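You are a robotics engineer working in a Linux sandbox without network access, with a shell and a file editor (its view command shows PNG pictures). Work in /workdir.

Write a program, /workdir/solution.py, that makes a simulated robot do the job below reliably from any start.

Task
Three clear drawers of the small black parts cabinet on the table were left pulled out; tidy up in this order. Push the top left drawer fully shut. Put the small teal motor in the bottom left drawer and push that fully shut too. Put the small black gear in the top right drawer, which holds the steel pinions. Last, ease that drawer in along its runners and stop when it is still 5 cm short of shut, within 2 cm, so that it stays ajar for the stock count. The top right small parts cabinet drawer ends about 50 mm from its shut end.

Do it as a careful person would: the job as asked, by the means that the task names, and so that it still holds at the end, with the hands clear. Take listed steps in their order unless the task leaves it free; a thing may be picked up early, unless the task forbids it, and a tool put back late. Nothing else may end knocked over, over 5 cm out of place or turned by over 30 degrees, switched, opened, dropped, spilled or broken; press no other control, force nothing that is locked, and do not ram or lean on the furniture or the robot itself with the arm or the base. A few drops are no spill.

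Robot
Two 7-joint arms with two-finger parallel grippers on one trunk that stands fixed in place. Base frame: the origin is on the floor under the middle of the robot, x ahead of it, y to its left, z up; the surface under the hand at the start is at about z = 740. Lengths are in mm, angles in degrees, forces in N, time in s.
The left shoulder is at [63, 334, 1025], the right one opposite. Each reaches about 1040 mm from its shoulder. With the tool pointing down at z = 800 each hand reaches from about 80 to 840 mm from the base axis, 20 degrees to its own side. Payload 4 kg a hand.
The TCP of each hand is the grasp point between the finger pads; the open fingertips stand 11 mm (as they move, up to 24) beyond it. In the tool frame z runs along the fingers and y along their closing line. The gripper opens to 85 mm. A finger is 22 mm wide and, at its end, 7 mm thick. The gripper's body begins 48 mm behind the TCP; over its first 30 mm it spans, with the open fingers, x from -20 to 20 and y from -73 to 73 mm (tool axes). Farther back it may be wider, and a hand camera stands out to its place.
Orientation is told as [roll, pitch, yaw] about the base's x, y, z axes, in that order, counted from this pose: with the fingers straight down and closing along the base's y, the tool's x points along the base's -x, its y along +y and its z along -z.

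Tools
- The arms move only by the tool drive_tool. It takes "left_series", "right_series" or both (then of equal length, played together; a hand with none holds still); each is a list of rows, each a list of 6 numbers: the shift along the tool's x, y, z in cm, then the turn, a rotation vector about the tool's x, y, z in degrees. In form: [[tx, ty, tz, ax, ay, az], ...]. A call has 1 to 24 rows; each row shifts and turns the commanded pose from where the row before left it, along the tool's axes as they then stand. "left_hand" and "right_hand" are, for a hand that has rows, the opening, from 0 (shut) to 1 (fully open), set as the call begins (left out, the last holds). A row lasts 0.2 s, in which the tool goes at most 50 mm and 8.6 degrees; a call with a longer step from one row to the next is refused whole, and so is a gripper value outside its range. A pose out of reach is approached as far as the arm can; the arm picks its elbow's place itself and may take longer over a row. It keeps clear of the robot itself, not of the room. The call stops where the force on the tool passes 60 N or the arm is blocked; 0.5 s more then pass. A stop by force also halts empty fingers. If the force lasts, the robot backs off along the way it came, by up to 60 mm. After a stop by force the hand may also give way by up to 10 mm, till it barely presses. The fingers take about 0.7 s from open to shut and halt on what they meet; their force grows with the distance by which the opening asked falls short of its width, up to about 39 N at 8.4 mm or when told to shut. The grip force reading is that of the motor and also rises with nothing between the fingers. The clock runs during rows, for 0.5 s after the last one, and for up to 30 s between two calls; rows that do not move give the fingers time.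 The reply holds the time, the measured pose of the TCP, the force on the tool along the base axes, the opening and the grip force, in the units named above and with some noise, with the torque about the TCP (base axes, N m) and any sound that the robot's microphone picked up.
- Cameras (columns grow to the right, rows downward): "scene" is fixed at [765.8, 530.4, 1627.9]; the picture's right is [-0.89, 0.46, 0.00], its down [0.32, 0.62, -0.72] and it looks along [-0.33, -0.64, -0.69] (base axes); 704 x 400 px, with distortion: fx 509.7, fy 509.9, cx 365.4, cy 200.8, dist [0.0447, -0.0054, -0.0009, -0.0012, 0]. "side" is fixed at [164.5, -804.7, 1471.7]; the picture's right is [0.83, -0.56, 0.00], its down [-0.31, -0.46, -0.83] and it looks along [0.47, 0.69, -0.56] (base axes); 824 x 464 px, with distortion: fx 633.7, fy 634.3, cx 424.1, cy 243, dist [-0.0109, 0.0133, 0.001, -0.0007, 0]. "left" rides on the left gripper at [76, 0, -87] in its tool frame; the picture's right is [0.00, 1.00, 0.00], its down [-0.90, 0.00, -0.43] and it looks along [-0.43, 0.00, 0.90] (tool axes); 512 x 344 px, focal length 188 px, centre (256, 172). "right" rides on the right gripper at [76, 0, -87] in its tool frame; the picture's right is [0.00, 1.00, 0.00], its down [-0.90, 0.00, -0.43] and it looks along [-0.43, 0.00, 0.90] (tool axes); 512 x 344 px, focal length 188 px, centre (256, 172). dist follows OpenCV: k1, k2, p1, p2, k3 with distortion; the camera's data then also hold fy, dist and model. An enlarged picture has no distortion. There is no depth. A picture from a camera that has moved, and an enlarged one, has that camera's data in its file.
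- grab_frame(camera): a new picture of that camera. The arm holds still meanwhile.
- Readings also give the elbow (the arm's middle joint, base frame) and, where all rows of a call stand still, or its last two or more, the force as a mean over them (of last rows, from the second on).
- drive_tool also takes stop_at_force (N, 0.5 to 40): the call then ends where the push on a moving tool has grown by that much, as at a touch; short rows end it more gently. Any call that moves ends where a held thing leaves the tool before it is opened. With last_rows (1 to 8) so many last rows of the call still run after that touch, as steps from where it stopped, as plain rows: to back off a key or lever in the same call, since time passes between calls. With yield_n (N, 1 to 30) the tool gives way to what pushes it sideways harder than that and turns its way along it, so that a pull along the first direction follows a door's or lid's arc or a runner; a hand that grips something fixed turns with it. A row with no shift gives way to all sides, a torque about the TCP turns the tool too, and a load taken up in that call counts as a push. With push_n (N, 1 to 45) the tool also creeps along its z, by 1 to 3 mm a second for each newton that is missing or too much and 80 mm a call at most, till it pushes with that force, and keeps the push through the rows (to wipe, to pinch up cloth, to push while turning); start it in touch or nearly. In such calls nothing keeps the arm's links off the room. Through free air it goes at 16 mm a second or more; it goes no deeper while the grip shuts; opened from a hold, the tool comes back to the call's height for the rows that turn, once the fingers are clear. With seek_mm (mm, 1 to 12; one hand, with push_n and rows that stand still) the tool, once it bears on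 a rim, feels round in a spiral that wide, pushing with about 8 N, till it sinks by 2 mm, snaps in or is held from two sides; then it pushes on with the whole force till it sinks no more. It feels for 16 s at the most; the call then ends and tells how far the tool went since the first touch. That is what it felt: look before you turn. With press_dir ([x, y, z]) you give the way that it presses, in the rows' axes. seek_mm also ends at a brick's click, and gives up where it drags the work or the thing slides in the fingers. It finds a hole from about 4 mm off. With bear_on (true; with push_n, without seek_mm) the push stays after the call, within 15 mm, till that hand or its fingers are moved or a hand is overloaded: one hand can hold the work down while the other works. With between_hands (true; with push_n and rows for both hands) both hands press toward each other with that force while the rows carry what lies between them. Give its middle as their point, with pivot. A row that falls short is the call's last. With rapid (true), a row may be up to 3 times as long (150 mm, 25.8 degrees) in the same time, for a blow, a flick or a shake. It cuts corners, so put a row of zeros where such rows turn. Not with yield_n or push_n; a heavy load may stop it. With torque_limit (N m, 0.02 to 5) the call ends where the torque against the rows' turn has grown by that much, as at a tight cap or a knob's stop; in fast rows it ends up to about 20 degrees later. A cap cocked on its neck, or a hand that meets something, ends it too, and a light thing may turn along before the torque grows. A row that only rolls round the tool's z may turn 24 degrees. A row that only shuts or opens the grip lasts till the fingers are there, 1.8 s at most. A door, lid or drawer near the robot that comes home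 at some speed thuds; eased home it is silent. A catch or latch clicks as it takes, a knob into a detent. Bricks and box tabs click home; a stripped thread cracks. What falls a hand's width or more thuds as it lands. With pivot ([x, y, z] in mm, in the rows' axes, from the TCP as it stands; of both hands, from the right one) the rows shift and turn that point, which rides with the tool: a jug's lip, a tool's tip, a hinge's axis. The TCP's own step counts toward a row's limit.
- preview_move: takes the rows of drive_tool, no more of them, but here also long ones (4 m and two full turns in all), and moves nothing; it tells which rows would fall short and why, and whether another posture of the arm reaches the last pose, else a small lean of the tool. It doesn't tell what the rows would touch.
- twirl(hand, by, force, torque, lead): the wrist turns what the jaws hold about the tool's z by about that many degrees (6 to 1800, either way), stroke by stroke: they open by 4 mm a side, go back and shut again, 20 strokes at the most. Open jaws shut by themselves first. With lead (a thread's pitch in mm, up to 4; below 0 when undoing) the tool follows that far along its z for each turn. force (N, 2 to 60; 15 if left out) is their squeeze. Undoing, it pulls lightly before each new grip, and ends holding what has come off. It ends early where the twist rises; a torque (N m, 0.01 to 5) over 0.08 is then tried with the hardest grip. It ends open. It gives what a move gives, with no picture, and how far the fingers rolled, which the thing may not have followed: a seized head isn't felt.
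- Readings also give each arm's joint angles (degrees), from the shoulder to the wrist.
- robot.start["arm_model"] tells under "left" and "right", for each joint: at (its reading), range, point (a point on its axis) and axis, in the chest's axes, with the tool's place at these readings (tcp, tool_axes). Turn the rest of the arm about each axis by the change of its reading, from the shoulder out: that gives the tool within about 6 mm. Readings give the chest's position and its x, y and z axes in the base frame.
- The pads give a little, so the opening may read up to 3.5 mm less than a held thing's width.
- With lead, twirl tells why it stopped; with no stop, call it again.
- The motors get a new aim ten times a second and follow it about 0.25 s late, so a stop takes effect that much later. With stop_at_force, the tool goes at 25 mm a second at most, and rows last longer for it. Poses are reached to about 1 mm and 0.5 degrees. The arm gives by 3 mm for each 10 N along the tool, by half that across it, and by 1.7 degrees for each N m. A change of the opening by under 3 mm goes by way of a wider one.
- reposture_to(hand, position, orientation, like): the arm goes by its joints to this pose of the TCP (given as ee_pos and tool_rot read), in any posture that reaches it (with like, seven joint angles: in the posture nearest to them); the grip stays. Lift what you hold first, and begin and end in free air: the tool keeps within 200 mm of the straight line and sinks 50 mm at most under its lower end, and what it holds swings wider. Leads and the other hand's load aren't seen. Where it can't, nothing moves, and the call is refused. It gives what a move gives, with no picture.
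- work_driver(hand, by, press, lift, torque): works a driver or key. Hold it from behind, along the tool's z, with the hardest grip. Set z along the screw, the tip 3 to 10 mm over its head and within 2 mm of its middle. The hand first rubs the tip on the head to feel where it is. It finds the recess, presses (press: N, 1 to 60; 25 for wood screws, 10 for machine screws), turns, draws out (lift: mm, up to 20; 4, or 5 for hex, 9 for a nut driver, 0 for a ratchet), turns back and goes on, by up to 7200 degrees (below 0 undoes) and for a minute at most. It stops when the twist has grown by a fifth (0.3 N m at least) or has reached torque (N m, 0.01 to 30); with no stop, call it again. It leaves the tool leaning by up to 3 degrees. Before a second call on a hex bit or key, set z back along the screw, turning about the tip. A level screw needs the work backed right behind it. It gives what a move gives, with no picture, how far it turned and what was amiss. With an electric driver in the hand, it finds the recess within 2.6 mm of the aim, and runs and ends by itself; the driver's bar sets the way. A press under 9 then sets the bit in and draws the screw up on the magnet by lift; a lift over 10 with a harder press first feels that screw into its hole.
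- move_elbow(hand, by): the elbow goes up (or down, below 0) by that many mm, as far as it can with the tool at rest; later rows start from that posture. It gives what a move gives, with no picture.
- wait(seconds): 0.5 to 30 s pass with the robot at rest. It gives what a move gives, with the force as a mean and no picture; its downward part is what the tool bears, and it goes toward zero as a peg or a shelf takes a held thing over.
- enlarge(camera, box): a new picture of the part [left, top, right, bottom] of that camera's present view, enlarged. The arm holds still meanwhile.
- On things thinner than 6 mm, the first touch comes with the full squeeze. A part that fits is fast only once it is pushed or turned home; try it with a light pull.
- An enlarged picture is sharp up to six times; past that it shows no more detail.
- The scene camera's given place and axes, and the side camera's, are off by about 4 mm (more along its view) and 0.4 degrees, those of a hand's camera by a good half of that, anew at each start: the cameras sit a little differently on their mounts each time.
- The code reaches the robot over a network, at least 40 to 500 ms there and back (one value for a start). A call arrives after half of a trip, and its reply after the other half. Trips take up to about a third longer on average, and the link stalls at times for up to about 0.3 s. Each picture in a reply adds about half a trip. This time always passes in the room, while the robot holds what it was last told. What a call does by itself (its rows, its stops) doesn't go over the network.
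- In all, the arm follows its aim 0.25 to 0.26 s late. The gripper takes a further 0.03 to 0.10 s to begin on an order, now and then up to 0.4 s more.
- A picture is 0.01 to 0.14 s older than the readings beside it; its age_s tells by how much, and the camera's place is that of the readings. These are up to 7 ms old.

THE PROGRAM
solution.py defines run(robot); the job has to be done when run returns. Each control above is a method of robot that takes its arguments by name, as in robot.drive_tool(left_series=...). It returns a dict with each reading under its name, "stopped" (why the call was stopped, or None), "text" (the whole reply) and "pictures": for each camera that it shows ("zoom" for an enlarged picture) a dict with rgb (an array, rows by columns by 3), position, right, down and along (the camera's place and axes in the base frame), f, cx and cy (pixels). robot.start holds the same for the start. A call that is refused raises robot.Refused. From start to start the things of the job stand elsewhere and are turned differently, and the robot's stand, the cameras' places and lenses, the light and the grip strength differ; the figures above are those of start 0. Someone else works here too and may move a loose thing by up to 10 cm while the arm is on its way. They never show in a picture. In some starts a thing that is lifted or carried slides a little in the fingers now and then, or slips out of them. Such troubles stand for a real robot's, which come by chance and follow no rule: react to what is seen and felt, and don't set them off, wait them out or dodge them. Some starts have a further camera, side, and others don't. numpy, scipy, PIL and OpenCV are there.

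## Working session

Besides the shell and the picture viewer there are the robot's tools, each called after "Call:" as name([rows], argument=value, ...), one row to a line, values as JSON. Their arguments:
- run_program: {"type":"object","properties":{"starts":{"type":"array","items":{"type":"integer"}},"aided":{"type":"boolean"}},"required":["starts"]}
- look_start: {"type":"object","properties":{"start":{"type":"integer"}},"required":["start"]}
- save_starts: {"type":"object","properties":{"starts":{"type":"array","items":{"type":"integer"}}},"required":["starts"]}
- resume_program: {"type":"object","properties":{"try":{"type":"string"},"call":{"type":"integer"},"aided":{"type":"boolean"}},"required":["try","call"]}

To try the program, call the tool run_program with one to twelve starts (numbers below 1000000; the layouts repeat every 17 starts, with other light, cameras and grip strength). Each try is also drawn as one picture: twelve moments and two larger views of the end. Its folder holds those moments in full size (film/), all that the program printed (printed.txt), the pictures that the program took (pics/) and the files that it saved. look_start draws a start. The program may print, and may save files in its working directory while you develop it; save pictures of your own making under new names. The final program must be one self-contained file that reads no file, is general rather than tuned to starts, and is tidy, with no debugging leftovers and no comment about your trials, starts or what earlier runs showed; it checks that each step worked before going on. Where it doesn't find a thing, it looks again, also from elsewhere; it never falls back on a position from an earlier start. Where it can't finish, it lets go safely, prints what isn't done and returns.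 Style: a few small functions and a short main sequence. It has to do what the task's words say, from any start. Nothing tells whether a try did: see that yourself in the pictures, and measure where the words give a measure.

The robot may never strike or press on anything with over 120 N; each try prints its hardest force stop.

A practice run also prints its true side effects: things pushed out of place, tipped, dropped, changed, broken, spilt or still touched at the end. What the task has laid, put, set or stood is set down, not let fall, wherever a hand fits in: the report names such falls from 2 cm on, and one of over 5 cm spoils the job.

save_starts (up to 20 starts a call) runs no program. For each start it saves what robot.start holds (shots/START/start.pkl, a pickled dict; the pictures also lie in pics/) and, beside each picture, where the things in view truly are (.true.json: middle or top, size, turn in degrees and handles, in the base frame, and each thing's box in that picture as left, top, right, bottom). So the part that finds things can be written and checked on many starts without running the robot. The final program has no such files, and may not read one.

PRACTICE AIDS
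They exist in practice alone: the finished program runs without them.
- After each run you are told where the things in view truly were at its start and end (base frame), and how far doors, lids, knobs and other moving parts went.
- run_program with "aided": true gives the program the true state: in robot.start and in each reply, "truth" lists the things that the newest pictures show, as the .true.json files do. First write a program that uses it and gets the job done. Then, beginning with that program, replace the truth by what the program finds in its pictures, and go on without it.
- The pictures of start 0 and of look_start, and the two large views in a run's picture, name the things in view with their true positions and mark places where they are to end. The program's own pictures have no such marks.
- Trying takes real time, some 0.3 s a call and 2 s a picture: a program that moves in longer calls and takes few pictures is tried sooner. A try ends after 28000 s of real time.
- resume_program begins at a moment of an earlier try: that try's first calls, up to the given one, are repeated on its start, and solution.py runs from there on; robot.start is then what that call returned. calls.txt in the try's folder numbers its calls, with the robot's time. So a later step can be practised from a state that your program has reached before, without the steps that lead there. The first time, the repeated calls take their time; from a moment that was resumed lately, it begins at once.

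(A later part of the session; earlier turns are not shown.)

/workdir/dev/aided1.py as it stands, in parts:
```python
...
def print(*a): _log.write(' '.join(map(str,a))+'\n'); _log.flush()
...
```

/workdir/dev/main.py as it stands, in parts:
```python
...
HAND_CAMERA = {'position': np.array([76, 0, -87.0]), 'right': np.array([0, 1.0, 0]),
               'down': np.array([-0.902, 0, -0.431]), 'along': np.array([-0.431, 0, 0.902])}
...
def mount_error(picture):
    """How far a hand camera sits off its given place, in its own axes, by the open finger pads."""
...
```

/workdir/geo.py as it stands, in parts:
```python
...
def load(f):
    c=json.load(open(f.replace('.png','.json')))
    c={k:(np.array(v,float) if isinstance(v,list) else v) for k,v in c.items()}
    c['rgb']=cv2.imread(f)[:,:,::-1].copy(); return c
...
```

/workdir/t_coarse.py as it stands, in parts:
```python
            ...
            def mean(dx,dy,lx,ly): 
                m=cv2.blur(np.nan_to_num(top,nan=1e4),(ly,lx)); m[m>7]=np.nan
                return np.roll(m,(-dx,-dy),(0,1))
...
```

View /workdir/v/a.jpg

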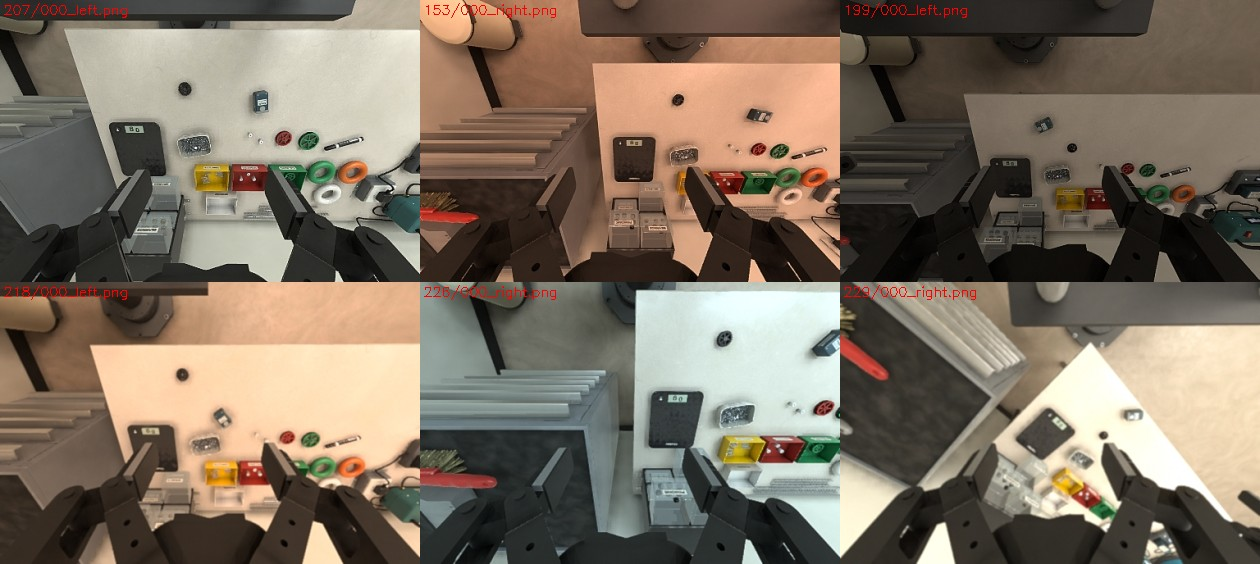

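```bash
cd /workdir; ls; ls dev; diff dev/main.py dev/main_v7.py && echo same; sed -n 1,400p dev/main.py
```

```text
cal2.py
dev
geo.py
labels.pkl
lib0.py
mk_labels.py
mont.py
obs.py
opt.py
opt2.py
opt3.py
opt4.py
opt5.py
pics
plan.py
rec3.pkl
recs.py
retries.py
runs
shots
solution.py
start0
summ.py
summ.sh
t1.py
t2.py
t3.py
t_acc.py
t_cal.py
t_coarse.py
t_col.py
t_col2.py
t_cov.py
t_cov2.py
t_dbg.py
t_exp.py
t_ext.py
t_false.py
t_lab3.py
t_lab4.py
t_label.py
t_label2.py
t_m1.py
t_m2.py
t_m3.py
t_m4.py
t_m5.py
t_m6.py
t_miss.py
t_off.py
t_org.py
t_rec3.py
t_rel.py
t_scale.py
t_spill.py
t_spoke.py
t_spoke2.py
t_spots.py
t_spots2.py
t_spots3.py
t_thing.py
t_thr.py
t_wb.py
tile.py
v
vis.py
aided1.py
aided2.py
exp.py
harness.py
inject.py
inject2.py
main.py
main_v1.py
main_v2.py
main_v3.py
main_v4.py
main_v5.py
main_v6.py
main_v7.py
probe.py
same
"""Tidy the small parts cabinet: stow the motor and the gear, shut two drawers, leave one ajar.

Lengths are in mm and angles in degrees. A pose is the point between the fingertips with the
tool's axes. The cabinet's frame starts on the table under the middle of its front, with x into
the cabinet and y to the left.
"""
from collections import namedtuple
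from functools import partial
from itertools import combinations, product, starmap

import cv2
import numpy as np
from scipy.spatial.transform import Rotation

UP = np.array([0, 0, 1.0])
TABLE = 740
CLEAR = 1130  # fingertips this high pass over everything on and beside the table
TIP, WRIST = 23, 332.5  # from the TCP to the fingertips, and from those back to the wrist
OPEN = 85
TOOL_DOWN = np.diag([-1.0, 1, -1])
HAND_CAMERA = {'position': np.array([76, 0, -87.0]), 'right': np.array([0, 1.0, 0]),
               'down': np.array([-0.902, 0, -0.431]), 'along': np.array([-0.431, 0, 0.902])}

Drawer = namedtuple('Drawer', 'name y floor')
TOP_LEFT, TOP_RIGHT = Drawer('top left', 57, 166.5), Drawer('top right', -57, 166.5)
BOTTOM_LEFT = Drawer('bottom left', 57, 11.5)
PULLED_OUT = (TOP_LEFT, BOTTOM_LEFT, TOP_RIGHT)
LEFT_SHUT = (Drawer('middle left', 57, 89), Drawer('middle right', -57, 89),
             Drawer('bottom right', -57, 11.5))
CABINET_TOP, CABINET_DEPTH = 238, 150
LABEL_UP, LIP_UP, LIP_OUT = 48.5, 34.5, 17  # over a drawer's floor, and before its front
FULLY_OUT, AJAR = 117, 50
LEGIBLE = 0.15  # the least clarity at which a label counts as seen

# shade: weights of red, green and blue that make it darker than what it lies on; faintest: the
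# least clarity at which it counts as seen; low, short: how far over its foot and short of its
# middle the pads' lowest corners grip it
Thing = namedtuple('Thing', 'name length width height shade faintest low short')
MOTOR = Thing('motor', 58, 36, 32, (2.5, 0, -2.5), 0.24, 14, 2)
GEAR = Thing('gear', 38, 38, 13, (1, 0, 0), 0.5, 3, 10)
Sighting = namedtuple('Sighting', 'foot yaw clarity picture')


class Setback(Exception):
    """A step did not work; the text tells why."""


# ---------------------------------------------------------------- geometry

def turn(yaw):
    return Rotation.from_rotvec(np.multiply.outer(yaw, UP), degrees=True).as_matrix()


def aim(yaw, tilt, spin=0):
    """Tool axes with the camera on top and the fingers leaning from straight down toward yaw."""
    lean = Rotation.from_euler('y', -tilt, degrees=True).as_matrix()
    return turn(yaw) @ lean @ TOOL_DOWN @ turn(180 + spin)


def shifted(pose, offset):
    return pose[0] + offset, pose[1]


def overhead(pose):
    return shifted(pose, max(CLEAR - pose[0][2], 0) * UP)


def apart(a, b):
    return np.linalg.norm(np.subtract(a, b))


def grid(xs, ys, z):
    return np.stack(np.broadcast_arrays(np.asarray(xs, float)[:, None], ys, z), -1)


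class Cabinet:
    def __init__(self, origin, yaw, openings=None):
        self.origin, self.yaw, self.openings = origin, yaw, openings

    def at(self, x, y, z):
        return self.origin + turn(self.yaw) @ [x, y, z]


# ---------------------------------------------------------------- reading pictures

def project(picture, points):
    offset = points - picture['position']
    depth = np.maximum(offset @ picture['along'], 1)
    x, y = offset @ picture['right'] / depth, offset @ picture['down'] / depth
    k1, k2, *_ = picture.get('dist', (0, 0))
    r = np.minimum(x * x + y * y, 1)
    scale = picture['f'] * (1 + k1 * r + k2 * r * r)
    return picture['cx'] + scale * x, picture['cy'] + scale * y


def sample(picture, image, points):
    """The image's values at these points of the room; NaN outside the picture."""
    u, v = (np.float32(a).reshape(len(a), -1) for a in project(picture, points))
    values = cv2.remap(image, u, v, cv2.INTER_LINEAR, borderValue=(np.nan,) * 3)
    return values.reshape(points.shape[:-1] + image.shape[2:])


def colours(picture):
    """Logarithms, so that differences don't depend on the light or the camera's colour cast."""
    logs, cast = np.log(np.float32(picture['rgb']) + 10), picture['cast']
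    white = (logs - cast).max(2, keepdims=True) + cast  # what an overexposed part would have shown
    return np.where(picture['rgb'] > 250, white, logs)


def brightness(picture):
    return colours(picture).mean(2)


def disc(size):
    return cv2.getStructuringElement(cv2.MORPH_ELLIPSE, (max(int(size) | 1, 3),) * 2)


def best_of(score, centre, *steps):
    """The best point of a grid round centre."""
    tries = centre + np.stack(np.meshgrid(*steps), -1).reshape(-1, len(steps))
    scores = np.concatenate([score(part) for part in np.array_split(tries, len(tries) // 9999 + 1)])
    return tries[scores.argmax()]


def peaks(scores, points, count, spacing):
    """The highest-scoring points, as indices, no two of them nearer than spacing."""
    scores = np.nan_to_num(scores, nan=-1)
    for _ in range(count):
        index = np.unravel_index(scores.argmax(), scores.shape)
        if scores[index] <= 0:
            return
        yield index
        scores[np.linalg.norm(points - points[index], axis=-1) < spacing] = -1


def outline_score(contrast):
    """Contrasts along four sides to one score, which needs every side to show."""
    sides = np.nan_to_num(contrast).mean(-1)
    return (sides.mean(-1) + sides.min(-1)) / 2


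def mount_error(picture):
    """How far a hand camera sits off its given place, in its own axes, by the open finger pads."""
    edges = [  # from, to, toward the lighter side, toward the darker side; in the tool's frame
        ((11, 42.5, -24), (11, 42.5, 7), (0, 1, 0), (-1, 0, 0)),
        ((11, 43.5, -26), (11, 48.5, -26), (0, 0, 1), (-1, 0, 0)),
        ((11, 49.5, -24), (11, 49.5, -4), (0, -1, 0), (0, 1, 0)),
        ((-11, 42.5, -22), (-11, 42.5, 5), (-1.5, 0, 0), (1.5, 0, 0)),
        ((-6, 42.5, 11), (6, 42.5, 11), (0, -1, 0), (0, 1, 0))]
    probes = np.array([[(np.linspace(a, b, 8) + 0.7 * np.array(side)) * [1, finger, 1]
                        for side in sides] for a, b, *sides in edges for finger in (1, -1)])
    grey = np.float32(picture['rgb']).mean(2)

    def score(errors):
        seen = sample({**picture, **HAND_CAMERA}, grey, probes - errors[:, None, None, None])
        contrast = (seen[:, :, 0] - seen[:, :, 1]).mean(-1)
        return (np.clip(contrast, -15, 25) + contrast / 10).mean(-1)

    error = best_of(score, 0, *[np.arange(-12, 12.1)] * 3)
    error = best_of(score, error, *[np.arange(-1.5, 1.6, 0.25)] * 3)
    return [HAND_CAMERA[axis] @ error for axis in ('right', 'down', 'along')]


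def dark_top_score(picture, points):
    """How well the cabinet's dark top, centred on each point of a 5 mm grid, fits the picture."""
    plan = np.nan_to_num(sample(picture, brightness(picture), points), nan=1e4)
    score = 0
    for axis, strip, half in ((0, (41, 3), 15), (1, (3, 25), 24)):
        mean = cv2.blur(plan, strip)
        mean[mean > 7] = np.nan
        for side in (1, -1):
            contrast = np.roll(mean, side * (half + 2), axis) - np.roll(mean, side * (half - 2), axis)
            score += np.nan_to_num(np.clip(contrast, -0.3, 0.5))
    return score


def cabinet_guesses(pictures):
    yaws = np.arange(-70, 71, 5)
    plan = grid(np.arange(400, 1300, 5), np.arange(-900, 900, 5), TABLE + CABINET_TOP)
    tops = np.array([plan @ turn(yaw).T for yaw in yaws])
    scores = np.array([sum(dark_top_score(p, top) for p in pictures) for top in tops])
    return [Cabinet(tops[i] - turn(yaws[i[0]]) @ [CABINET_DEPTH / 2, 0, CABINET_TOP], yaws[i[0]])
            for i in peaks(scores, tops, 3, 100)]


def label_scores(picture, paper, ink, middles, yaw, band):
    """How well a drawer's label, bright and with dark lettering, fits at each of the middles."""
    def seen(image, points):
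        return sample(picture, image, middles[..., None, None, :] + points @ turn(yaw).T)

    def border(grow):
        sides = [np.linspace((0, -27, s * (7 + grow)), (0, 27, s * (7 + grow)), 8) for s in (1, -1)]
        ends = [np.linspace((0, s * (31 + grow), -4), (0, s * (31 + grow), 4), 8) for s in (1, -1)]
        return seen(paper, sides + ends)

    lettering = np.nan_to_num(seen(ink, [np.linspace((0, -19, 0), (0, 19, 0), 8)])).mean((-1, -2))
    return outline_score(np.tanh(border(-band) - border(band))) * np.minimum(0.4 + 2.4 * lettering, 1)


def read_labels(picture, cabinet):
    """Fit the cabinet and its drawers' openings to the labels; also tell how clearly each shows."""
    pixels_per_mm = picture['f'] / apart(cabinet.origin, picture['position'])
    highlights = -np.log(262 - np.float32(picture['rgb'])).mean(2)  # tell white from nearly white
    tones = brightness(picture) + 0.6 * highlights
    paper = cv2.morphologyEx(tones, cv2.MORPH_CLOSE, disc(3.5 * pixels_per_mm))
    ink = cv2.blur(paper - tones, (5, 5))
    for step, band in ((2, 2.2), (0.5, 1.6)):
        xs, ys, fits = np.arange(-150, 30, step), step * np.arange(-12, 13), []
        for yaw in cabinet.yaw + step * np.arange(-4, 5):
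            scores = {d: label_scores(picture, paper, ink, cabinet.origin + grid(
                xs, ys + d.y, d.floor + LABEL_UP) @ turn(yaw).T, yaw, band)
                for d in PULLED_OUT + LEFT_SHUT}
            front = sum(np.maximum(scores[d], 0) for d in LEFT_SHUT) * (abs(xs) <= 12 * step)[:, None]
            total = front + sum(scores[d].max(0) for d in PULLED_OUT)
            i, j = np.unravel_index(total.argmax(), total.shape)
            openings = {d: xs[i] - xs[scores[d][:, j].argmax()] for d in PULLED_OUT}
            clarity = {'front': front[i, j], **{d: scores[d][:, j].max() for d in PULLED_OUT}}
            origin = cabinet.origin + turn(yaw) @ [xs[i], ys[j], 0]
            fits.append((total[i, j], Cabinet(origin, yaw, openings), clarity))
        _, cabinet, clarity = max(fits, key=lambda fit: fit[0])
    return cabinet, clarity


def has_colour(thing, difference, slack):
    """Whether this is the thing's colour, as a difference from what it lies on."""
    red, green, blue = np.moveaxis(difference, -1, 0)
    if thing == MOTOR:
        return (0.1 - slack < green - red) & (green - red < 0.5) & (blue - green > 0.04 - slack)
    return (green < -0.6 + slack) & (abs(green - red) < 0.2) & (abs(blue - green) < 0.2)


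def rim(thing):
    """Points round the thing's foot, as four sides of eight, and a step outward from each."""
    if thing == GEAR:
        outward = turn(np.arange(32) * 360 / 32)[:, :, 0].reshape(4, 8, 3)
        return outward * thing.width / 2, outward
    sides = turn([0, 90, 180, 270])[:, None]
    points = sides[..., 0] + sides[..., 1] * np.linspace(-0.75, 0.75, 8)[:, None]
    outward = sides[..., 0].repeat(8, 1) * [2.2, 1, 1]  # longer at the ends, to span the grey cap
    return points * [thing.length / 2, thing.width / 2, 0], outward


def likeness(picture, image, thing, foot, yaw, slack):
    """From 0 to 1: whether the thing's colour shows there, and doesn't go on as on a larger thing."""
    top = np.concatenate([rim(thing)[0] * k for k in (0.5, 0.7, 0.85)]).reshape(-1, 3) @ turn(yaw).T
    own = sample(picture, image, foot + top + thing.height * UP)
    own = own[np.argsort(own @ thing.shade)[:len(own) // 2]].mean(0)
    ring = turn(np.arange(0, 360, 3))[:, :2, 0] @ [picture['right'], picture['down']]
    around = sample(picture, image, foot + thing.height / 2 * UP + (thing.length / 2 + 25) * ring)
    ground = np.nanpercentile(around, 70 if thing == GEAR else 50, axis=0)
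    sprawl = np.mean((around - (own + ground) / 2) @ thing.shade < 0) if thing == MOTOR else 0
    return has_colour(thing, own - ground, slack) * max(1 - 3 * sprawl, 0)


def spokes(picture, shades, feet):
    """How clearly six spokes show over each of the feet; they mark the gear even on black ground."""
    angles = np.arange(0, 360, 10)
    rings = np.multiply.outer([8, 10, 12], turn(angles)[:, :, 0]) + GEAR.height * UP
    seen = np.nan_to_num(sample(picture, shades, feet[:, None, None] + rings))
    seen -= seen.mean(-1, keepdims=True)
    share = abs((seen * np.exp(6j * np.radians(angles))).mean((1, 2))) / (seen.std((1, 2)) + 0.05)
    return np.maximum(4 * share - 1.05, 0)


def fit_outline(picture, thing, near, span, slack=0.0):
    """The thing's best fit within span of a point on the surface that it would lie on."""
    pixels_per_mm = picture['f'] / apart(near, picture['position'])
    image = cv2.GaussianBlur(colours(picture), (0, 0), max(0.7 * pixels_per_mm, 0.5))
    shades, (edge, outward) = image @ np.float32(thing.shade), rim(thing)

    def score(tries, band, summary=outline_score):
        feet, axes = tries * [1, 1, 0] + near[2] * UP, turn(tries[:, 2]).swapaxes(1, 2)[:, None]
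        points, out = edge @ axes + feet[:, None, None], outward @ axes
        points[..., 2] += thing.height * (np.sum(out * (picture['position'] - points), -1) < 0)
        outside, inside = (sample(picture, shades, points + b * out) for b in (band, -band))
        contrast = summary(np.nan_to_num(np.clip(outside - inside, -0.3, 0.9)))
        return contrast + (spokes(picture, shades, feet) if thing == GEAR else 0)

    wide, fine = np.arange(-span, span + 1, 2.5), np.arange(-3, 3.1, 0.5)
    yaws = [0] if thing == GEAR else np.arange(-90, 90, 7.5)
    fit = best_of(lambda tries: score(tries, 3.5), near * [1, 1, 0], wide, wide, yaws)
    fit = best_of(lambda tries: score(tries, 2, partial(np.mean, axis=(1, 2))), fit, fine, fine, 4 * fine)
    foot = np.array([*fit[:2], near[2]])
    clarity = score(fit[None], 3)[0] * likeness(picture, image, thing, foot, fit[2], slack)
    return Sighting(foot, fit[2], clarity, picture)


def recognise(picture, thing, near, span=45):
    """A sighting of the thing within span of that point, or None."""
    u, v = project(picture, near)
    if not (0 <= u < picture['rgb'].shape[1] and 0 <= v < picture['rgb'].shape[0]):
        return None
    seen = fit_outline(picture, thing, near, span)
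    return seen if seen.clarity > thing.faintest else None


def likely_spots(picture, thing):
    """Places on the table that show a patch of about the thing's size, colour and outline."""
    points = grid(np.arange(150, 1050, 4), np.arange(-800, 800, 4), TABLE)
    plan = sample(picture, colours(picture), points + thing.height / 2 * UP)
    plan = cv2.GaussianBlur(plan, (0, 0), thing.length / 18)
    ring = (turn(np.arange(0, 360, 30)) @ [(thing.length + thing.height + 8) / 8, 0, 0])[:, :2]
    around = np.array([np.roll(plan, step, (0, 1)) for step in ring.round().astype(int)])
    contrast = np.sort(np.nan_to_num((around - plan) @ thing.shade), 0)
    scores = np.minimum(contrast[:6], 0.9).mean(0) * (contrast[4] > 0.2)
    slack = 0.06  # so few pixels blur the colours
    scores *= has_colour(thing, plan - np.sort(around, 0)[8], slack)
    fits = [fit_outline(picture, thing, points[i], 15, slack)
            for i in peaks(scores, points, 30, thing.length)]
    return [fit.foot for fit in sorted(fits, key=lambda fit: -fit.clarity)[:3] if fit.clarity > 0.05]


def confirmed(one, other):
    """The nearer of two sightings, at the height where their lines of sight meet; or None."""
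    def raised(seen, height):
        sight = seen.picture['position'] - seen.foot
        return seen.foot + sight * height / sight[2]

    gaps = {height: apart(raised(one, height), raised(other, height)) for height in range(0, 51, 2)}
    height = 0 if gaps[0] < 15 else min(gaps, key=gaps.get)
    base = apart(one.picture['position'], other.picture['position'])
    if gaps[height] > 15 or base < 150:
        return None
    nearer = min(one, other, key=lambda seen: apart(seen.foot, seen.picture['position']))
    return nearer._replace(foot=raised(nearer, height), clarity=one.clarity + other.clarity + base / 1000)


def clutter(seen, azimuth):
    """How much there is to see where the open fingers would come down on either side."""
    patch = grid(np.arange(-16, 17, 2), np.r_[-74:-33:2, 34:75:2], 0) @ turn(azimuth).T + seen.foot
    return np.nanstd(sample(seen.picture, brightness(seen.picture), patch))


def free_spot(picture, cabinet, drawer, aside):
    """Of the places in the drawer that the hand fits into, the one farthest from the parts there."""
    xs, ys = np.arange(-100, 20), np.arange(-70, 71)
    plan = grid(xs, ys + drawer.y, drawer.floor + 10) @ turn(cabinet.yaw).T + cabinet.origin
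    floor = cv2.blur(np.nan_to_num(sample(picture, brightness(picture), plan), nan=4), (3, 3))
    dark = np.uint8(cv2.morphologyEx(floor, cv2.MORPH_BLACKHAT, disc(29)) > 0.2)
    parts = cv2.morphologyEx(dark, cv2.MORPH_OPEN, disc(10))
    room = np.minimum(cv2.distanceTransform(1 - parts, cv2.DIST_L2, 5), 27) + abs(ys) / 10
    room[(xs < -35) | (xs > -16)], room[:, abs(ys) > aside] = -1, -1
    i, j = np.unravel_index(room.argmax(), room.shape)
    return xs[i], ys[j]


# ---------------------------------------------------------------- the robot

class Camera:
    def __init__(self, robot, name):
        self.robot, self.name = robot, name
        self.error, self.cast = np.zeros(3), np.zeros(3, np.float32)

    def calibrate(self):
        """Learn a hand camera's exact place and its colour cast from the open, grey gripper."""
        picture = self.picture()
        self.error = np.array(mount_error(picture))
        self.cast = colours(picture)[-20:-4, 215:300].mean((0, 1))

    def corrected(self, picture):
        axes = np.array([picture[axis] for axis in ('right', 'down', 'along')])
        return {**picture, 'position': picture['position'] + self.error @ axes, 'cast': self.cast}

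    def picture(self):
        return self.corrected(self.robot.grab_frame(camera=self.name)['pictures'][self.name])

    def close_up(self, point, radius, picture=None):
        """An enlarged picture of what lies within radius of the point, or else the whole one."""
        picture = picture or self.picture()
        middle, size = np.array(project(picture, point)), picture['rgb'].shape[1::-1]
        half = picture['f'] * radius / max((point - picture['position']) @ picture['along'], 1)
        low, high = np.clip([middle - half, middle + half], 0, size).astype(int)
        if min(high - low) < 16:
            return picture
        reply = self.robot.enlarge(camera=self.name, box=[*low.tolist(), *high.tolist()])
        return self.corrected(reply['pictures']['zoom'])


class Arm:
    def __init__(self, robot, hand):
        self.robot, self.hand, self.camera = robot, hand, Camera(robot, hand)
        self.side = 1 if hand == 'left' else -1
        self.shoulder = np.add(robot.start['chest position'], [63, 334 * self.side, 0])
        self.reply, self.way_back, self.parked = robot.start, [], False

    def pose(self):
        axes = Rotation.from_euler('xyz', self.reply[self.hand + '_tool_rot'], degrees=True)
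        axes = axes.as_matrix() @ TOOL_DOWN
        return self.reply[self.hand + '_ee_pos'] + TIP * axes[:, 2], axes

    def gap(self):
        return self.reply[self.hand + '_finger_gap']

    def rows(self, path, step, twist):
        rows, tcps = [], [(tip - TIP * axes[:, 2], axes) for tip, axes in [self.pose(), *path]]
        for (start, axes), (end, end_axes) in zip(tcps, tcps[1:]):
            spin = Rotation.from_matrix(axes.T @ end_axes).as_rotvec(degrees=True)
            n = int(max(apart(start, end) / step, np.linalg.norm(spin) / twist)) + 1
            for i in range(n):
                now = axes @ Rotation.from_rotvec(spin * i / n, degrees=True).as_matrix()
```

```bash
cd /workdir; sed -n 400,800p dev/main.py
```

```text
                now = axes @ Rotation.from_rotvec(spin * i / n, degrees=True).as_matrix()
                rows.append((np.r_[(end - start) @ now / 10, spin] / n).tolist())
        return rows

    def reaches(self, path):
        if not all(275 < apart(tip - WRIST * axes[:, 2], self.shoulder) < 729 for tip, axes in path):
            return False
        reply = self.robot.preview_move(**{self.hand + '_series': self.rows(path, 1000, 360)})
        return 'every row is in reach' in reply['text']

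    def drive(self, path, step=45, **options):
        """Follow the path; tell why that stopped early, if it did."""
        rows, self.parked = self.rows(path, step, 8), False
        for i in range(0, len(rows), 24):
            self.reply = self.robot.drive_tool(**{self.hand + '_series': rows[i:i + 24]}, **options)
            if self.reply['stopped']:
                break
        return self.reply['stopped']

    def go(self, *path, step=45):
        """Follow a path through free air."""
        stopped = self.drive(path, step)
        if stopped or apart(self.pose()[0], path[-1][0]) > 15:
            raise Setback(f'the {self.hand} hand did not get there ({stopped})')

    def enter(self, pose, step=30):
        """Go where the hand has to come out the same way."""
        self.way_back.insert(0, self.pose())
        self.go(pose, step=step)

    def feel(self, pose, step, force):
        """Creep toward the pose till something touches; tell how far short of it that left the hand."""
        self.way_back.insert(0, self.pose())
        self.drive([pose], step, stop_at_force=force)
        return apart(self.pose()[0], pose[0])

    def grip(self, gap):
        self.reply = self.robot.drive_tool(
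            **{self.hand + '_series': [[0] * 6], self.hand + '_hand': min(gap / OPEN, 1)})

    def back_out(self):
        path, self.way_back = self.way_back, []
        if path and self.drive(path[:1], step=12):
            self.drive(path[:1], step=12)
        if path[1:]:
            self.drive(path[1:], step=25)

    def unwind(self, position):
        """Go there by the joints, into a plain posture; tell whether the arm found a way."""
        try:
            self.reply = self.robot.reposture_to(hand=self.hand, position=position.tolist(),
                                                 orientation=[0, 0, 180], like=[0, 5, 0, 65, 0, 110, 0])
        except self.robot.Refused:
            return False
        return True

    def park(self):
        """Come out and up, open the hand and rest it high up on its own side, looking down."""
        if self.parked:
            return
        self.back_out()
        if self.pose()[0][2] < CLEAR - 20 and self.drive([overhead(self.pose())]):
            self.drive([overhead(self.pose())])
        self.grip(OPEN)
        rest = np.array([380, 370 * self.side, 1250])
        if not self.unwind(rest):
            self.drive([(rest - TIP * UP, aim(0, 0))])
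            self.unwind(rest)
        self.parked = True


class Rig:
    def __init__(self, robot):
        self.arms = [Arm(robot, 'left'), Arm(robot, 'right')]
        fixed = [Camera(robot, name) for name in ('scene', 'side') if name in robot.start['pictures']]
        self.cameras = [arm.camera for arm in self.arms] + fixed

    def park(self):
        for arm in self.arms:
            arm.park()

    def nearest(self, point):
        return sorted(self.arms, key=lambda arm: apart(arm.shoulder, point))

    def look_out(self, x, y, z, inward, tilt):
        """Hold both hands high over the table, each on its own side."""
        for arm in self.arms:
            arm.drive([(np.array([x, y * arm.side, z]), aim(-inward * arm.side, tilt))])

    def calibrate(self):
        self.park()
        for arm in self.arms:
            arm.camera.calibrate()

    def close_up(self, views, point, radius):
        """An enlarged picture from the first of these arms and poses that is in reach."""
        for arm, pose in views:
            if arm.reaches([overhead(pose), pose]):
                arm.go(overhead(pose), pose)
                picture = arm.camera.close_up(point, radius)
                arm.park()
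                return picture
        raise Setback('no hand gets a view of the cabinet')


# ---------------------------------------------------------------- looking

def inspect(rig, cabinet, *drawers):
    """The cabinet's place and these drawers' openings, as seen from right in front of it."""
    arms = rig.nearest(cabinet.origin)
    for back, high in ((350, 350), (360, 350), (375, 330), (330, 380)):
        views = [(arm, aim(cabinet.yaw + 14 * side, 35, -90 * side))
                 for arm in arms for side in (-arm.side, arm.side)]
        views = [(arm, (cabinet.at(-back, 0, high) - axes @ [76, 0, -110], axes)) for arm, axes in views]
        seen, clarity = read_labels(rig.close_up(views, cabinet.at(-60, 0, 150), 145), cabinet)
        if min(clarity[label] for label in ('front', *drawers)) > LEGIBLE:
            return seen
        arms.reverse()
    raise Setback("the drawers' labels can't be made out")


def find_cabinet(rig):
    for lookout in ((500, 330, 1270, 15, 55), (450, 250, 1270, -10, 60), (400, 200, 1270, 25, 70)):
        rig.look_out(*lookout)
        pictures = [camera.picture() for camera in rig.cameras]
        for guess, (camera, picture) in product(cabinet_guesses(pictures), zip(rig.cameras, pictures)):
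            _, clarity = read_labels(camera.close_up(guess.at(-50, 0, 140), 180, picture), guess)
            if min(clarity[TOP_LEFT], clarity[TOP_RIGHT]) > LEGIBLE:
                rig.park()
                return inspect(rig, guess, TOP_LEFT, TOP_RIGHT)
    raise Setback("the cabinet can't be found")


def find(rig, thing, trail):
    """Where the thing lies, as two viewpoints agree; it may have fallen near the trail's points."""
    sightings = []
    for lookout in (None, (560, 370, 1170, 0, 0), (520, 220, 1270, 10, 25),
                    (480, 480, 1170, -10, 0), (520, 200, 1220, 35, 15)):
        if lookout:
            rig.look_out(*lookout)
        for arm in rig.arms:
            picture = arm.camera.picture()
            spots = likely_spots(picture, thing)
            for spot in [seen.foot for seen in sightings] + list(trail):
                if all(apart(spot, other) > 25 for other in spots):
                    spots.append(spot)
            sightings += filter(None, (recognise(arm.camera.close_up(spot, 85, picture), thing, spot)
                                       for spot in spots))
        if sure := list(filter(None, starmap(confirmed, combinations(sightings, 2)))):
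            rig.park()
            return max(sure, key=lambda seen: seen.clarity)
    raise Setback(f"the {thing.name} can't be found")


def look_into(rig, cabinet, drawer):
    tip = cabinet.at(-150, drawer.y, CABINET_TOP + 70)
    views = [(arm, (tip, aim(cabinet.yaw, tilt))) for tilt in (30, 42, 55) for arm in rig.nearest(tip)]
    return rig.close_up(views, cabinet.at(-50, drawer.y, drawer.floor), 80)


# ---------------------------------------------------------------- doing

def push_once(rig, cabinet, drawer, goal):
    """Push on the drawer's lip with shut fingers; tell whether its catch clicked."""
    y = drawer.y + (12 if drawer == TOP_LEFT else 0)  # keeps the hand off the open drawer beside it
    z = drawer.floor + LIP_UP
    leans = ((0, 55), (0, 50), (0, 62), (-20, 55), (20, 55))
    for arm, (yaw, tilt) in product(rig.nearest(cabinet.at(0, y, z)), leans):
        def at(opening, above=0):
            return cabinet.at(-LIP_OUT - opening, y, z + above), aim(cabinet.yaw + yaw, tilt)
        high, near, ready = overhead(at(190)), at(FULLY_OUT + 25, 60), at(FULLY_OUT + 10)
        if arm.reaches([high, near, ready, at(goal - 6)]):
            break
    else:
        raise Setback(f'no hand reaches the {drawer.name} drawer')
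    arm.grip(0)
    arm.go(high)
    arm.enter(near, step=45)
    arm.enter(ready, step=20)
    clicked = False
    for opening, step in ((goal + 12, 5), (goal or -12, 1.5)):
        short = arm.feel(at(opening), step, force=6)
        clicked |= 'click' in str(arm.reply.get('heard'))
        if short > 5:
            break
    if clicked and not goal:  # touch tells where the front is more exactly than sight
        inward = turn(cabinet.yaw)[:, 0]
        cabinet.origin = cabinet.origin + inward * np.clip((arm.pose()[0] - at(0)[0]) @ inward, -10, 10)
    arm.way_back = [at(goal + 25), at(goal + 60, 30), high]
    arm.park()
    return clicked


def push(rig, cabinet, drawer, goal):
    """Push the drawer in till it is seen to be open by goal."""
    for _ in range(3):
        clicked = push_once(rig, cabinet, drawer, goal)
        cabinet.openings = inspect(rig, cabinet, drawer).openings
        left = cabinet.openings[drawer] - goal
        if left < (8 if goal or clicked else 2):
            break
    if not -17 < left < (17 if goal else 8):
        raise Setback(f'the {drawer.name} drawer is open by {left + goal:.0f} mm')


def holding_pose(foot, thing, axes):
    """The pose at which the hand holds a thing that lies at foot."""
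    corners = foot + thing.low * UP - thing.short * np.cross(UP, axes[:, 1])
    return corners + 11 * axes[:, 0], axes


def way_in(cabinet, drawer, thing, spot, tilt):
    """The poses that take a thing into a drawer: abreast, before, over and in it, and on its floor."""
    x, y, yaw, spin = spot
    axes = aim(cabinet.yaw + yaw, tilt, spin)
    down = holding_pose(cabinet.at(x, drawer.y + y, drawer.floor), thing, axes)
    slant = turn(cabinet.yaw) @ [-0.36 if x > -45 else 0, 0, 1]  # clears the cabinet's front
    over = shifted(down, slant * (94 - thing.low))
    before = shifted(over, turn(cabinet.yaw + yaw) @ [-170, 0, 0])
    abreast = cabinet.at(-390, drawer.y + 40, 110), aim(cabinet.yaw + yaw, 15, spin)
    return [abreast, before, over, shifted(down, slant * 35), down]


def choose_spot(picture, cabinet, drawer, thing, attempt):
    """Where in the drawer the thing goes, with the hand's yaw and spin that fit in there."""
    if thing == MOTOR:
        x, y = ((-59, 2), (-59, 2), (-54, 2), (-64, 6), (-59, -2))[attempt % 5]
        return x, y, -18, 0
    x, y = free_spot(picture, cabinet, drawer, aside=13 - 3 * (attempt % 4))
    return x, y, 0.75 * y, 1.3 * y


def plan_grasp(rig, cabinet, drawer, thing, seen, spot, attempt):
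    """An arm, the tool's axes for the grasp, and the way into the drawer, all in reach."""
    for flatter, tilt, arm in product((8, 16, 30), range(28 if thing == MOTOR else 24, 47, 3),
                                      rig.nearest(seen.foot)):
        path = way_in(cabinet, drawer, thing, spot, tilt)
        toward = np.degrees(np.arctan2(*(seen.foot - arm.shoulder)[1::-1]))
        if thing == MOTOR:
            along = toward + (seen.yaw - toward + 90) % 180 - 90
            azimuths = np.roll([along, along + 180], attempt // 3)
        else:
            azimuths = toward + np.roll([0, 30, -30, 60, -60, 90, -90], -attempt)
            azimuths = sorted(azimuths, key=lambda azimuth: clutter(seen, azimuth) // 0.12)
        for axes in (aim(azimuth, max(tilt - flatter, 3)) for azimuth in azimuths):
            grasp = holding_pose(seen.foot, thing, axes)
            for route in (path, path[1:]):
                if arm.reaches([shifted(grasp, 220 * UP), grasp, shifted(grasp, 80 * UP), *route]):
                    return arm, axes, route
    raise Setback(f'no hand reaches the {thing.name}')


def holds(arm, thing):
    return thing.width - 8 < arm.gap() < thing.width + 8


def pick(arm, thing, seen, axes, attempt):
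    """Take the thing, looking again on the way down; return the pose at which it was gripped."""
    def grasp():
        return holding_pose(seen.foot, thing, axes)

    def look_again(tolerance):
        again = recognise(arm.camera.close_up(seen.foot + 10 * UP, 70), thing, seen.foot, span=25)
        if not again or apart(again.foot, seen.foot) > tolerance:
            raise Setback(f'the {thing.name} is not where it was')
        return again

    arm.go(shifted(grasp(), 220 * UP))
    arm.grip(56)
    arm.go(shifted(grasp(), 75 * UP))
    seen = look_again(25)
    if thing == MOTOR:
        heading = np.degrees(np.arctan2(-axes[0, 1], axes[1, 1]))
        axes = turn((seen.yaw - heading + 90) % 180 - 90) @ axes
    arm.go(shifted(grasp(), 55 * UP), step=15)
    ledge = 16 if thing == GEAR and attempt > 2 else 0  # blocked from every side, it lies on something
    if arm.feel(grasp(), step=4, force=5) > thing.height / 3 + ledge:
        raise Setback(f'something is in the way beside the {thing.name}')
    look_again(thing.length / 4.5)
    arm.grip(0)
    if not holds(arm, thing):
        arm.grip(56)
        raise Setback(f'the fingers missed the {thing.name}')
    return arm.pose()


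def set_down(arm, thing, pose, slack):
    """Lower the thing till it or the hand touches, and let go if that is low enough."""
    if arm.feel(pose, step=2, force=2.5) > slack or not holds(arm, thing):
        raise Setback(f'the {thing.name} did not get down')
    arm.grip(arm.gap() + 7)
    arm.back_out()


def carry(arm, thing, gripped, path):
    """Take the held thing into the drawer, or failing that back to where it lay."""
    *approach, over, inside, down = path
    lifted, arm.way_back = shifted(gripped, 80 * UP), []
    try:
        arm.go(lifted, step=20)
        if not holds(arm, thing):
            raise Setback(f'the {thing.name} slipped out')
        arm.go(*approach, step=30)
        arm.enter(over)
        arm.enter(inside, step=12)
        set_down(arm, thing, down, slack=27)
    except (Setback, arm.robot.Refused):
        arm.back_out()
        if holds(arm, thing):
            arm.drive([lifted, shifted(gripped, 25 * UP)], step=20)
            set_down(arm, thing, gripped, slack=np.inf)
        raise


def put(rig, cabinet, thing, drawer):
    """Bring the thing into the drawer, starting over till it is seen lying there."""
    middle = cabinet.at(-FULLY_OUT / 2 + 5, drawer.y, drawer.floor)
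    trail, why = [], None
    for attempt in range(9):
        picture = look_into(rig, cabinet, drawer)
        if recognise(picture, thing, middle):
            return
        if attempt == 8:
            raise Setback(f'the {thing.name} is not in the {drawer.name} drawer ({why})')
        seen, spot = find(rig, thing, trail), choose_spot(picture, cabinet, drawer, thing, attempt)
        arm, axes, path = plan_grasp(rig, cabinet, drawer, thing, seen, spot, attempt)
        try:
            gripped = pick(arm, thing, seen, axes, attempt)
            trail = np.linspace(path[0][0], path[-1][0], 5) * [1, 1, 0] + TABLE * UP
            carry(arm, thing, gripped, path)
        except Setback as setback:
            why = setback
        arm.park()


def run(robot):
    rig = Rig(robot)
    steps = [('shut the top left drawer', push, TOP_LEFT, 0),
             ('put the motor in the bottom left drawer', put, MOTOR, BOTTOM_LEFT),
             ('shut the bottom left drawer', push, BOTTOM_LEFT, 0),
             ('put the gear in the top right drawer', put, GEAR, TOP_RIGHT),
             ('leave the top right drawer ajar', push, TOP_RIGHT, AJAR)]
    try:
        rig.calibrate()
        cabinet = find_cabinet(rig)
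        while steps:
            _, action, *arguments = steps[0]
            action(rig, cabinet, *arguments)
            steps.pop(0)
        print(f'Done; the top right drawer is open by {cabinet.openings[TOP_RIGHT]:.0f} mm.')
    except (Setback, robot.Refused) as reason:
        print(f'Stopped: {reason}. Not done:', '; '.join(step[0] for step in steps))
        try:
            rig.park()
        except robot.Refused as refusal:
            print(f'The hands stay where they are: {refusal}')
```

```bash
cd /workdir; cat t_ext.py; cat > t_patch.py <<'E'
import pickle,glob,sys,numpy as np,importlib
sys.path.insert(0,'dev'); import main as M
rows=[]
for f in sorted(glob.glob('shots/*/start.pkl'),key=lambda s:int(s.split('/')[1])):
    s=pickle.load(open(f,'rb')); n=int(f.split('/')[1])
    for h in ('left','right'):
        p=s['pictures'][h]; L=np.log(np.float32(p['rgb'])+10)
        def cast(a): 
            m=a.reshape(-1,3); c=m.mean(0); return c-c.mean(), m.mean(1).std()
        a,sa=cast(L[-20:-4,215:300]); b,sb=cast(L[-8:,230:285])
        rows.append((n,h,np.abs(a-b).max(),sa,sb))
rows.sort(key=lambda r:-r[2])
for r in rows[:10]: print(r[0],r[1],*['%.3f'%x for x in r[2:]])
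print(len(rows),'max sb',sorted([(round(r[4],3),r[0],r[1]) for r in rows])[-5:])
E
python3 t_patch.py
```

```text
import glob, cv2, numpy as np, os, json, sys, warnings
warnings.simplefilter('ignore')
sys.path.insert(0,'dev'); import main as M
R=[]
lo=int(sys.argv[1])
for d in glob.glob('shots/*'):
    s=int(d.split('/')[-1])
    if s<lo: continue
    for c in ('left','right'):
        f=f'{d}/pics/000_{c}.png'; rgb=np.float32(cv2.imread(f)[...,::-1]); im=rgb.mean(2); p={a:np.array(b) for a,b in json.load(open(f[:-3]+'json')).items()}
        t=np.nan_to_num(np.nanpercentile(M.sample(p,im,M.grid(np.arange(300,700,10),np.arange(-200,300,10),740)),70))
        b=rgb[-20:-4,215:300]; g=np.log(b.mean((0,1))); noise=np.std(b.mean(2)-cv2.blur(b.mean(2),(3,3)))/b.mean()
        gx=np.hypot(cv2.Sobel(im,-1,1,0),cv2.Sobel(im,-1,0,1))[180:]; sharp=np.percentile(gx,99.7)/(np.percentile(im[180:],85)+1)
        R.append((s,c[0],dict(table=t,body=b.mean(),gr=g[1]-g[0],bg=g[2]-g[1],noise=noise,sharp=sharp)))
for k in R[0][2]:
    S=sorted(R,key=lambda r:r[2][k]); f=lambda r:f'{r[0]}{r[1]}:{r[2][k]:.3g}'
    print(k,'low',*map(f,S[:5]),'| med',f(S[len(S)//2]),'| high',*map(f,S[-6:]))
print('no side camera:',[s for s in sorted({r[0] for r in R}) if not os.path.exists(f'shots/{s}/pics/000_side.png')][:20])
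127 right 0.007 0.023 0.022
161 right 0.006 0.073 0.023
199 left 0.004 0.043 0.033
155 right 0.004 0.030 0.022
137 left 0.004 0.044 0.028
215 right 0.004 0.149 0.059
133 left 0.004 0.028 0.022
158 right 0.004 0.147 0.065
204 right 0.004 0.043 0.031
123 right 0.004 0.045 0.024
234 max sb [(np.float32(0.067), 1, 'left'), (np.float32(0.071), 192, 'right'), (np.float32(0.075), 121, 'right'), (np.float32(0.08), 222, 'left'), (np.float32(0.087), 9, 'left')]
```

```bash
cd /workdir; cat > t_patch2.py <<'E'
import pickle,glob,sys,numpy as np,cv2
sys.path.insert(0,'dev'); import main as M
rows=[]
for f in sorted(glob.glob('shots/*/start.pkl'),key=lambda s:int(s.split('/')[1])):
    s=pickle.load(open(f,'rb')); n=int(f.split('/')[1])
    if n<119: continue
    for h in ('left','right'):
        p=s['pictures'][h]; e=np.array(M.mount_error(p))
        axes=np.array([M.HAND_CAMERA[a] for a in ('right','down','along')])
        rows.append((n,h,np.linalg.solve(axes,e),p['rgb']))
rows.sort(key=lambda r:-abs(r[2]).max())
for r in rows[:8]: print(r[0],r[1],r[2].round(1))
print('std',np.array([r[2] for r in rows]).std(0))
rows.sort(key=lambda r:r[2][0])
ims=[]
for r in rows[:3]+rows[-3:]:
    im=np.ascontiguousarray(r[3][200:,100:412,::-1]); cv2.rectangle(im,(115,124),(200,140),(0,0,255),1); cv2.putText(im,f'{r[0]}{r[1][0]} {r[2].round(0)}',(2,14),0,.45,(0,255,0),1); ims.append(im)
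cv2.imwrite('v/patch.png',cv2.resize(np.vstack([np.hstack(ims[:3]),np.hstack(ims[3:])]),None,fx=1.5,fy=1.5))
E
python3 t_patch2.py
```

```text
199 right [-5.   0.2  7.8]
207 left [-1.   1.5  7.3]
202 right [-2.5  1.2  7. ]
225 left [-4.2  0.   7. ]
210 left [-3.5  2.   6. ]
171 left [-2.3  0.5  5.8]
124 left [ 0.3 -0.8 -5.5]
127 left [-3.2 -0.2  5.5]
std [1.58705506 1.41573965 2.79020161]
```

View /workdir/v/patch.png

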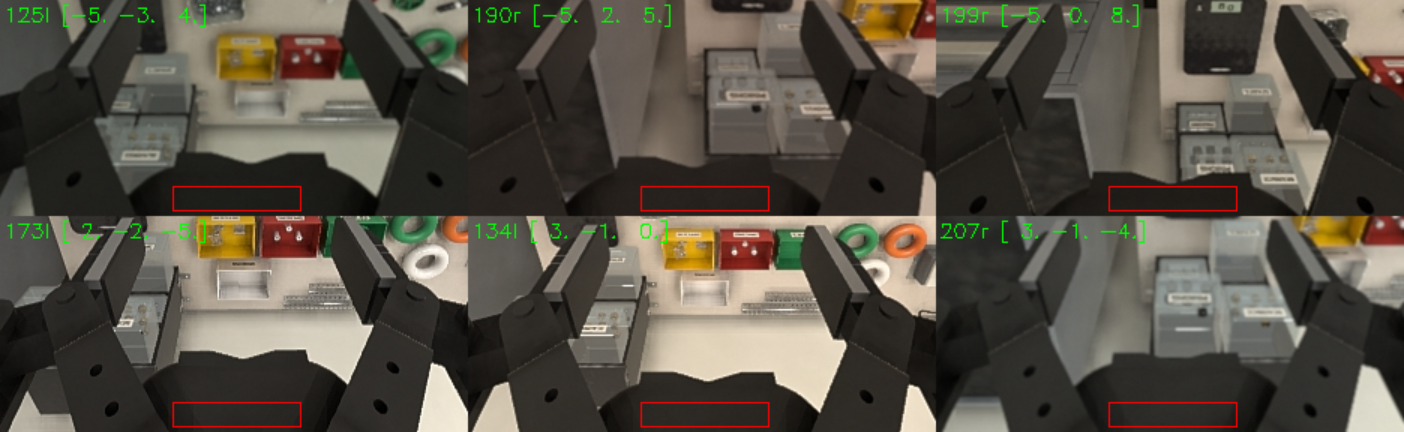

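```bash
cd /workdir; sed -i 's/colours(picture)\[-20:-4, 215:300\]/colours(picture)[-12:, 215:300]/' dev/main.py; grep -n "215:300" dev/main.py; cat dev/harness.py; cat dev/main.py dev/harness.py > solution.py; cat summ.sh
```

```text
358:        self.cast = colours(picture)[-12:, 215:300].mean((0, 1))


# ---- development harness
import time as _time, pickle as _pickle, traceback as _tb
_log = open('log.txt', 'w'); _T = {}; _last = {}
def _p(*a): _log.write(' '.join(map(str, a)) + '\n'); _log.flush()
def _r(a, n=1): return np.round(np.asarray(a, float), n).tolist()
_NAME = {'motor': 'spare motor', 'gear': 'small spur gear'}
class _Proxy:
    def __init__(s, robot): s._robot = robot; s.start = robot.start; s.Refused = robot.Refused; s.n = 0; s.note(robot.start)
    def note(s, r):
        for t in r.get('truth', []): _T[t['name']] = t
    def __getattr__(s, name):
        def call(**kw):
            s.n += 1; _last['n'] = s.n
            try: r = getattr(s._robot, name)(**kw)
            except s.Refused as e: _p(f'  #{s.n} REFUSED', name, e); raise
            s.note(r)
            if name == 'preview_move':
                if 'every row is in reach' not in r['text']: _p(f'  #{s.n} preview', r['text'][:200])
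            elif name in ('drive_tool', 'reposture_to'):
                h = kw.get('hand') or ('left' if 'left_series' in kw else 'right')
                R = Rotation.from_euler('xyz', r[h + '_tool_rot'], degrees=True).as_matrix() @ TOOL_DOWN
                _p(f"  #{s.n} t={r['time_s']} {h[0]}", 'park' if name[0] == 'r' else ('grip' if h + '_hand' in kw else 'feel' if 'stop_at_force' in kw else 'go'), _r(r[h + '_ee_pos'] + TIP * R[:, 2]), 'gap', r[h + '_finger_gap'],
                   'j', np.round(r[h + '_joint angles']).astype(int).tolist(), 'elb', round(r[h + '_elbow'][2]), (r['stopped'] or '').replace('the force on the tool changed by as much as was asked', 'touch').split(';')[0], r.get('heard') or '')
            return r
        return call
def _wrap(name, show):
    f = globals()[name]
    def g(*a, **k):
        t = _time.process_time(); r = f(*a, **k); _p(f"{name}[#{_last.get('n')} {_time.process_time() - t:.1f}s]", show(r, *a, **k)); return r
    globals()[name] = g
def _cab(c): return f"{_r(c.origin[:2])} yaw {c.yaw} {c.openings and _r(list(c.openings.values()))}"
def _true(thing): t = _T.get(_NAME[thing.name]); return t and (t['centre'], t['yaw'], t['tilt'])
_wrap('mount_error', lambda r, *a: _r(r))
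_wrap('cabinet_guesses', lambda r, *a: [_cab(c) for c in r])
_wrap('read_labels', lambda r, *a: (_cab(r[0]), _r(list(r[1].values()), 2), [_T[n].get('now') for n in (d.name + ' small parts cabinet drawer' for d in PULLED_OUT) if n in _T]))
_rec = open('rec.pkl', 'wb')
def _show_rec(r, p, th, near, span=45):
    _pickle.dump((dict(p), th.name, near, span, _true(th)), _rec); _rec.flush(); f = r or Sighting(near, 0, 0, p)
    return th.name, 'near', _r(near, 0), 'YES' if r else 'no', _r(f.foot), float(f.yaw), round(float(f.clarity), 2), _true(th)
_wrap('recognise', _show_rec)
_wrap('choose_spot', lambda r, *a: _r(r))
_wrap('plan_grasp', lambda r, *a: (r[0].hand, 'az', round(np.degrees(np.arctan2(r[1][1, 2], r[1][0, 2]))), 'lean', round(np.degrees(np.arccos(-r[1][2, 2]))), 'tilt', round(np.degrees(np.arccos(-r[2][0][1][2, 2]))), 'down', _r(r[2][-1][0]), 'legs', len(r[2])))
_wrap('find', lambda r, rig, th, trail: (_r(r.foot), float(r.yaw), _true(th)))
def _init(self, text): Exception.__init__(self, text); _p('SETBACK', text)
Setback.__init__ = _init
_run = run
def run(robot):
    try: _run(_Proxy(robot))
    except Exception: _p(_tb.format_exc()); raise
#!/bin/bash
for d in runs/$1_start*; do echo "== $d"; grep -h "SETBACK\|REFUSED\|left the tool\|thud\|plan_grasp\|^find\|Traceback" $d/log.txt | grep -v "^SETBACK.*left the tool" | sed -E "s/j \[[^]]*\] elb [0-9]+//; s/'down', \[[^]]*\], //; s/\[#([0-9]+) [0-9.]+s\]/#\1/" | cut -c1-150; done
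```

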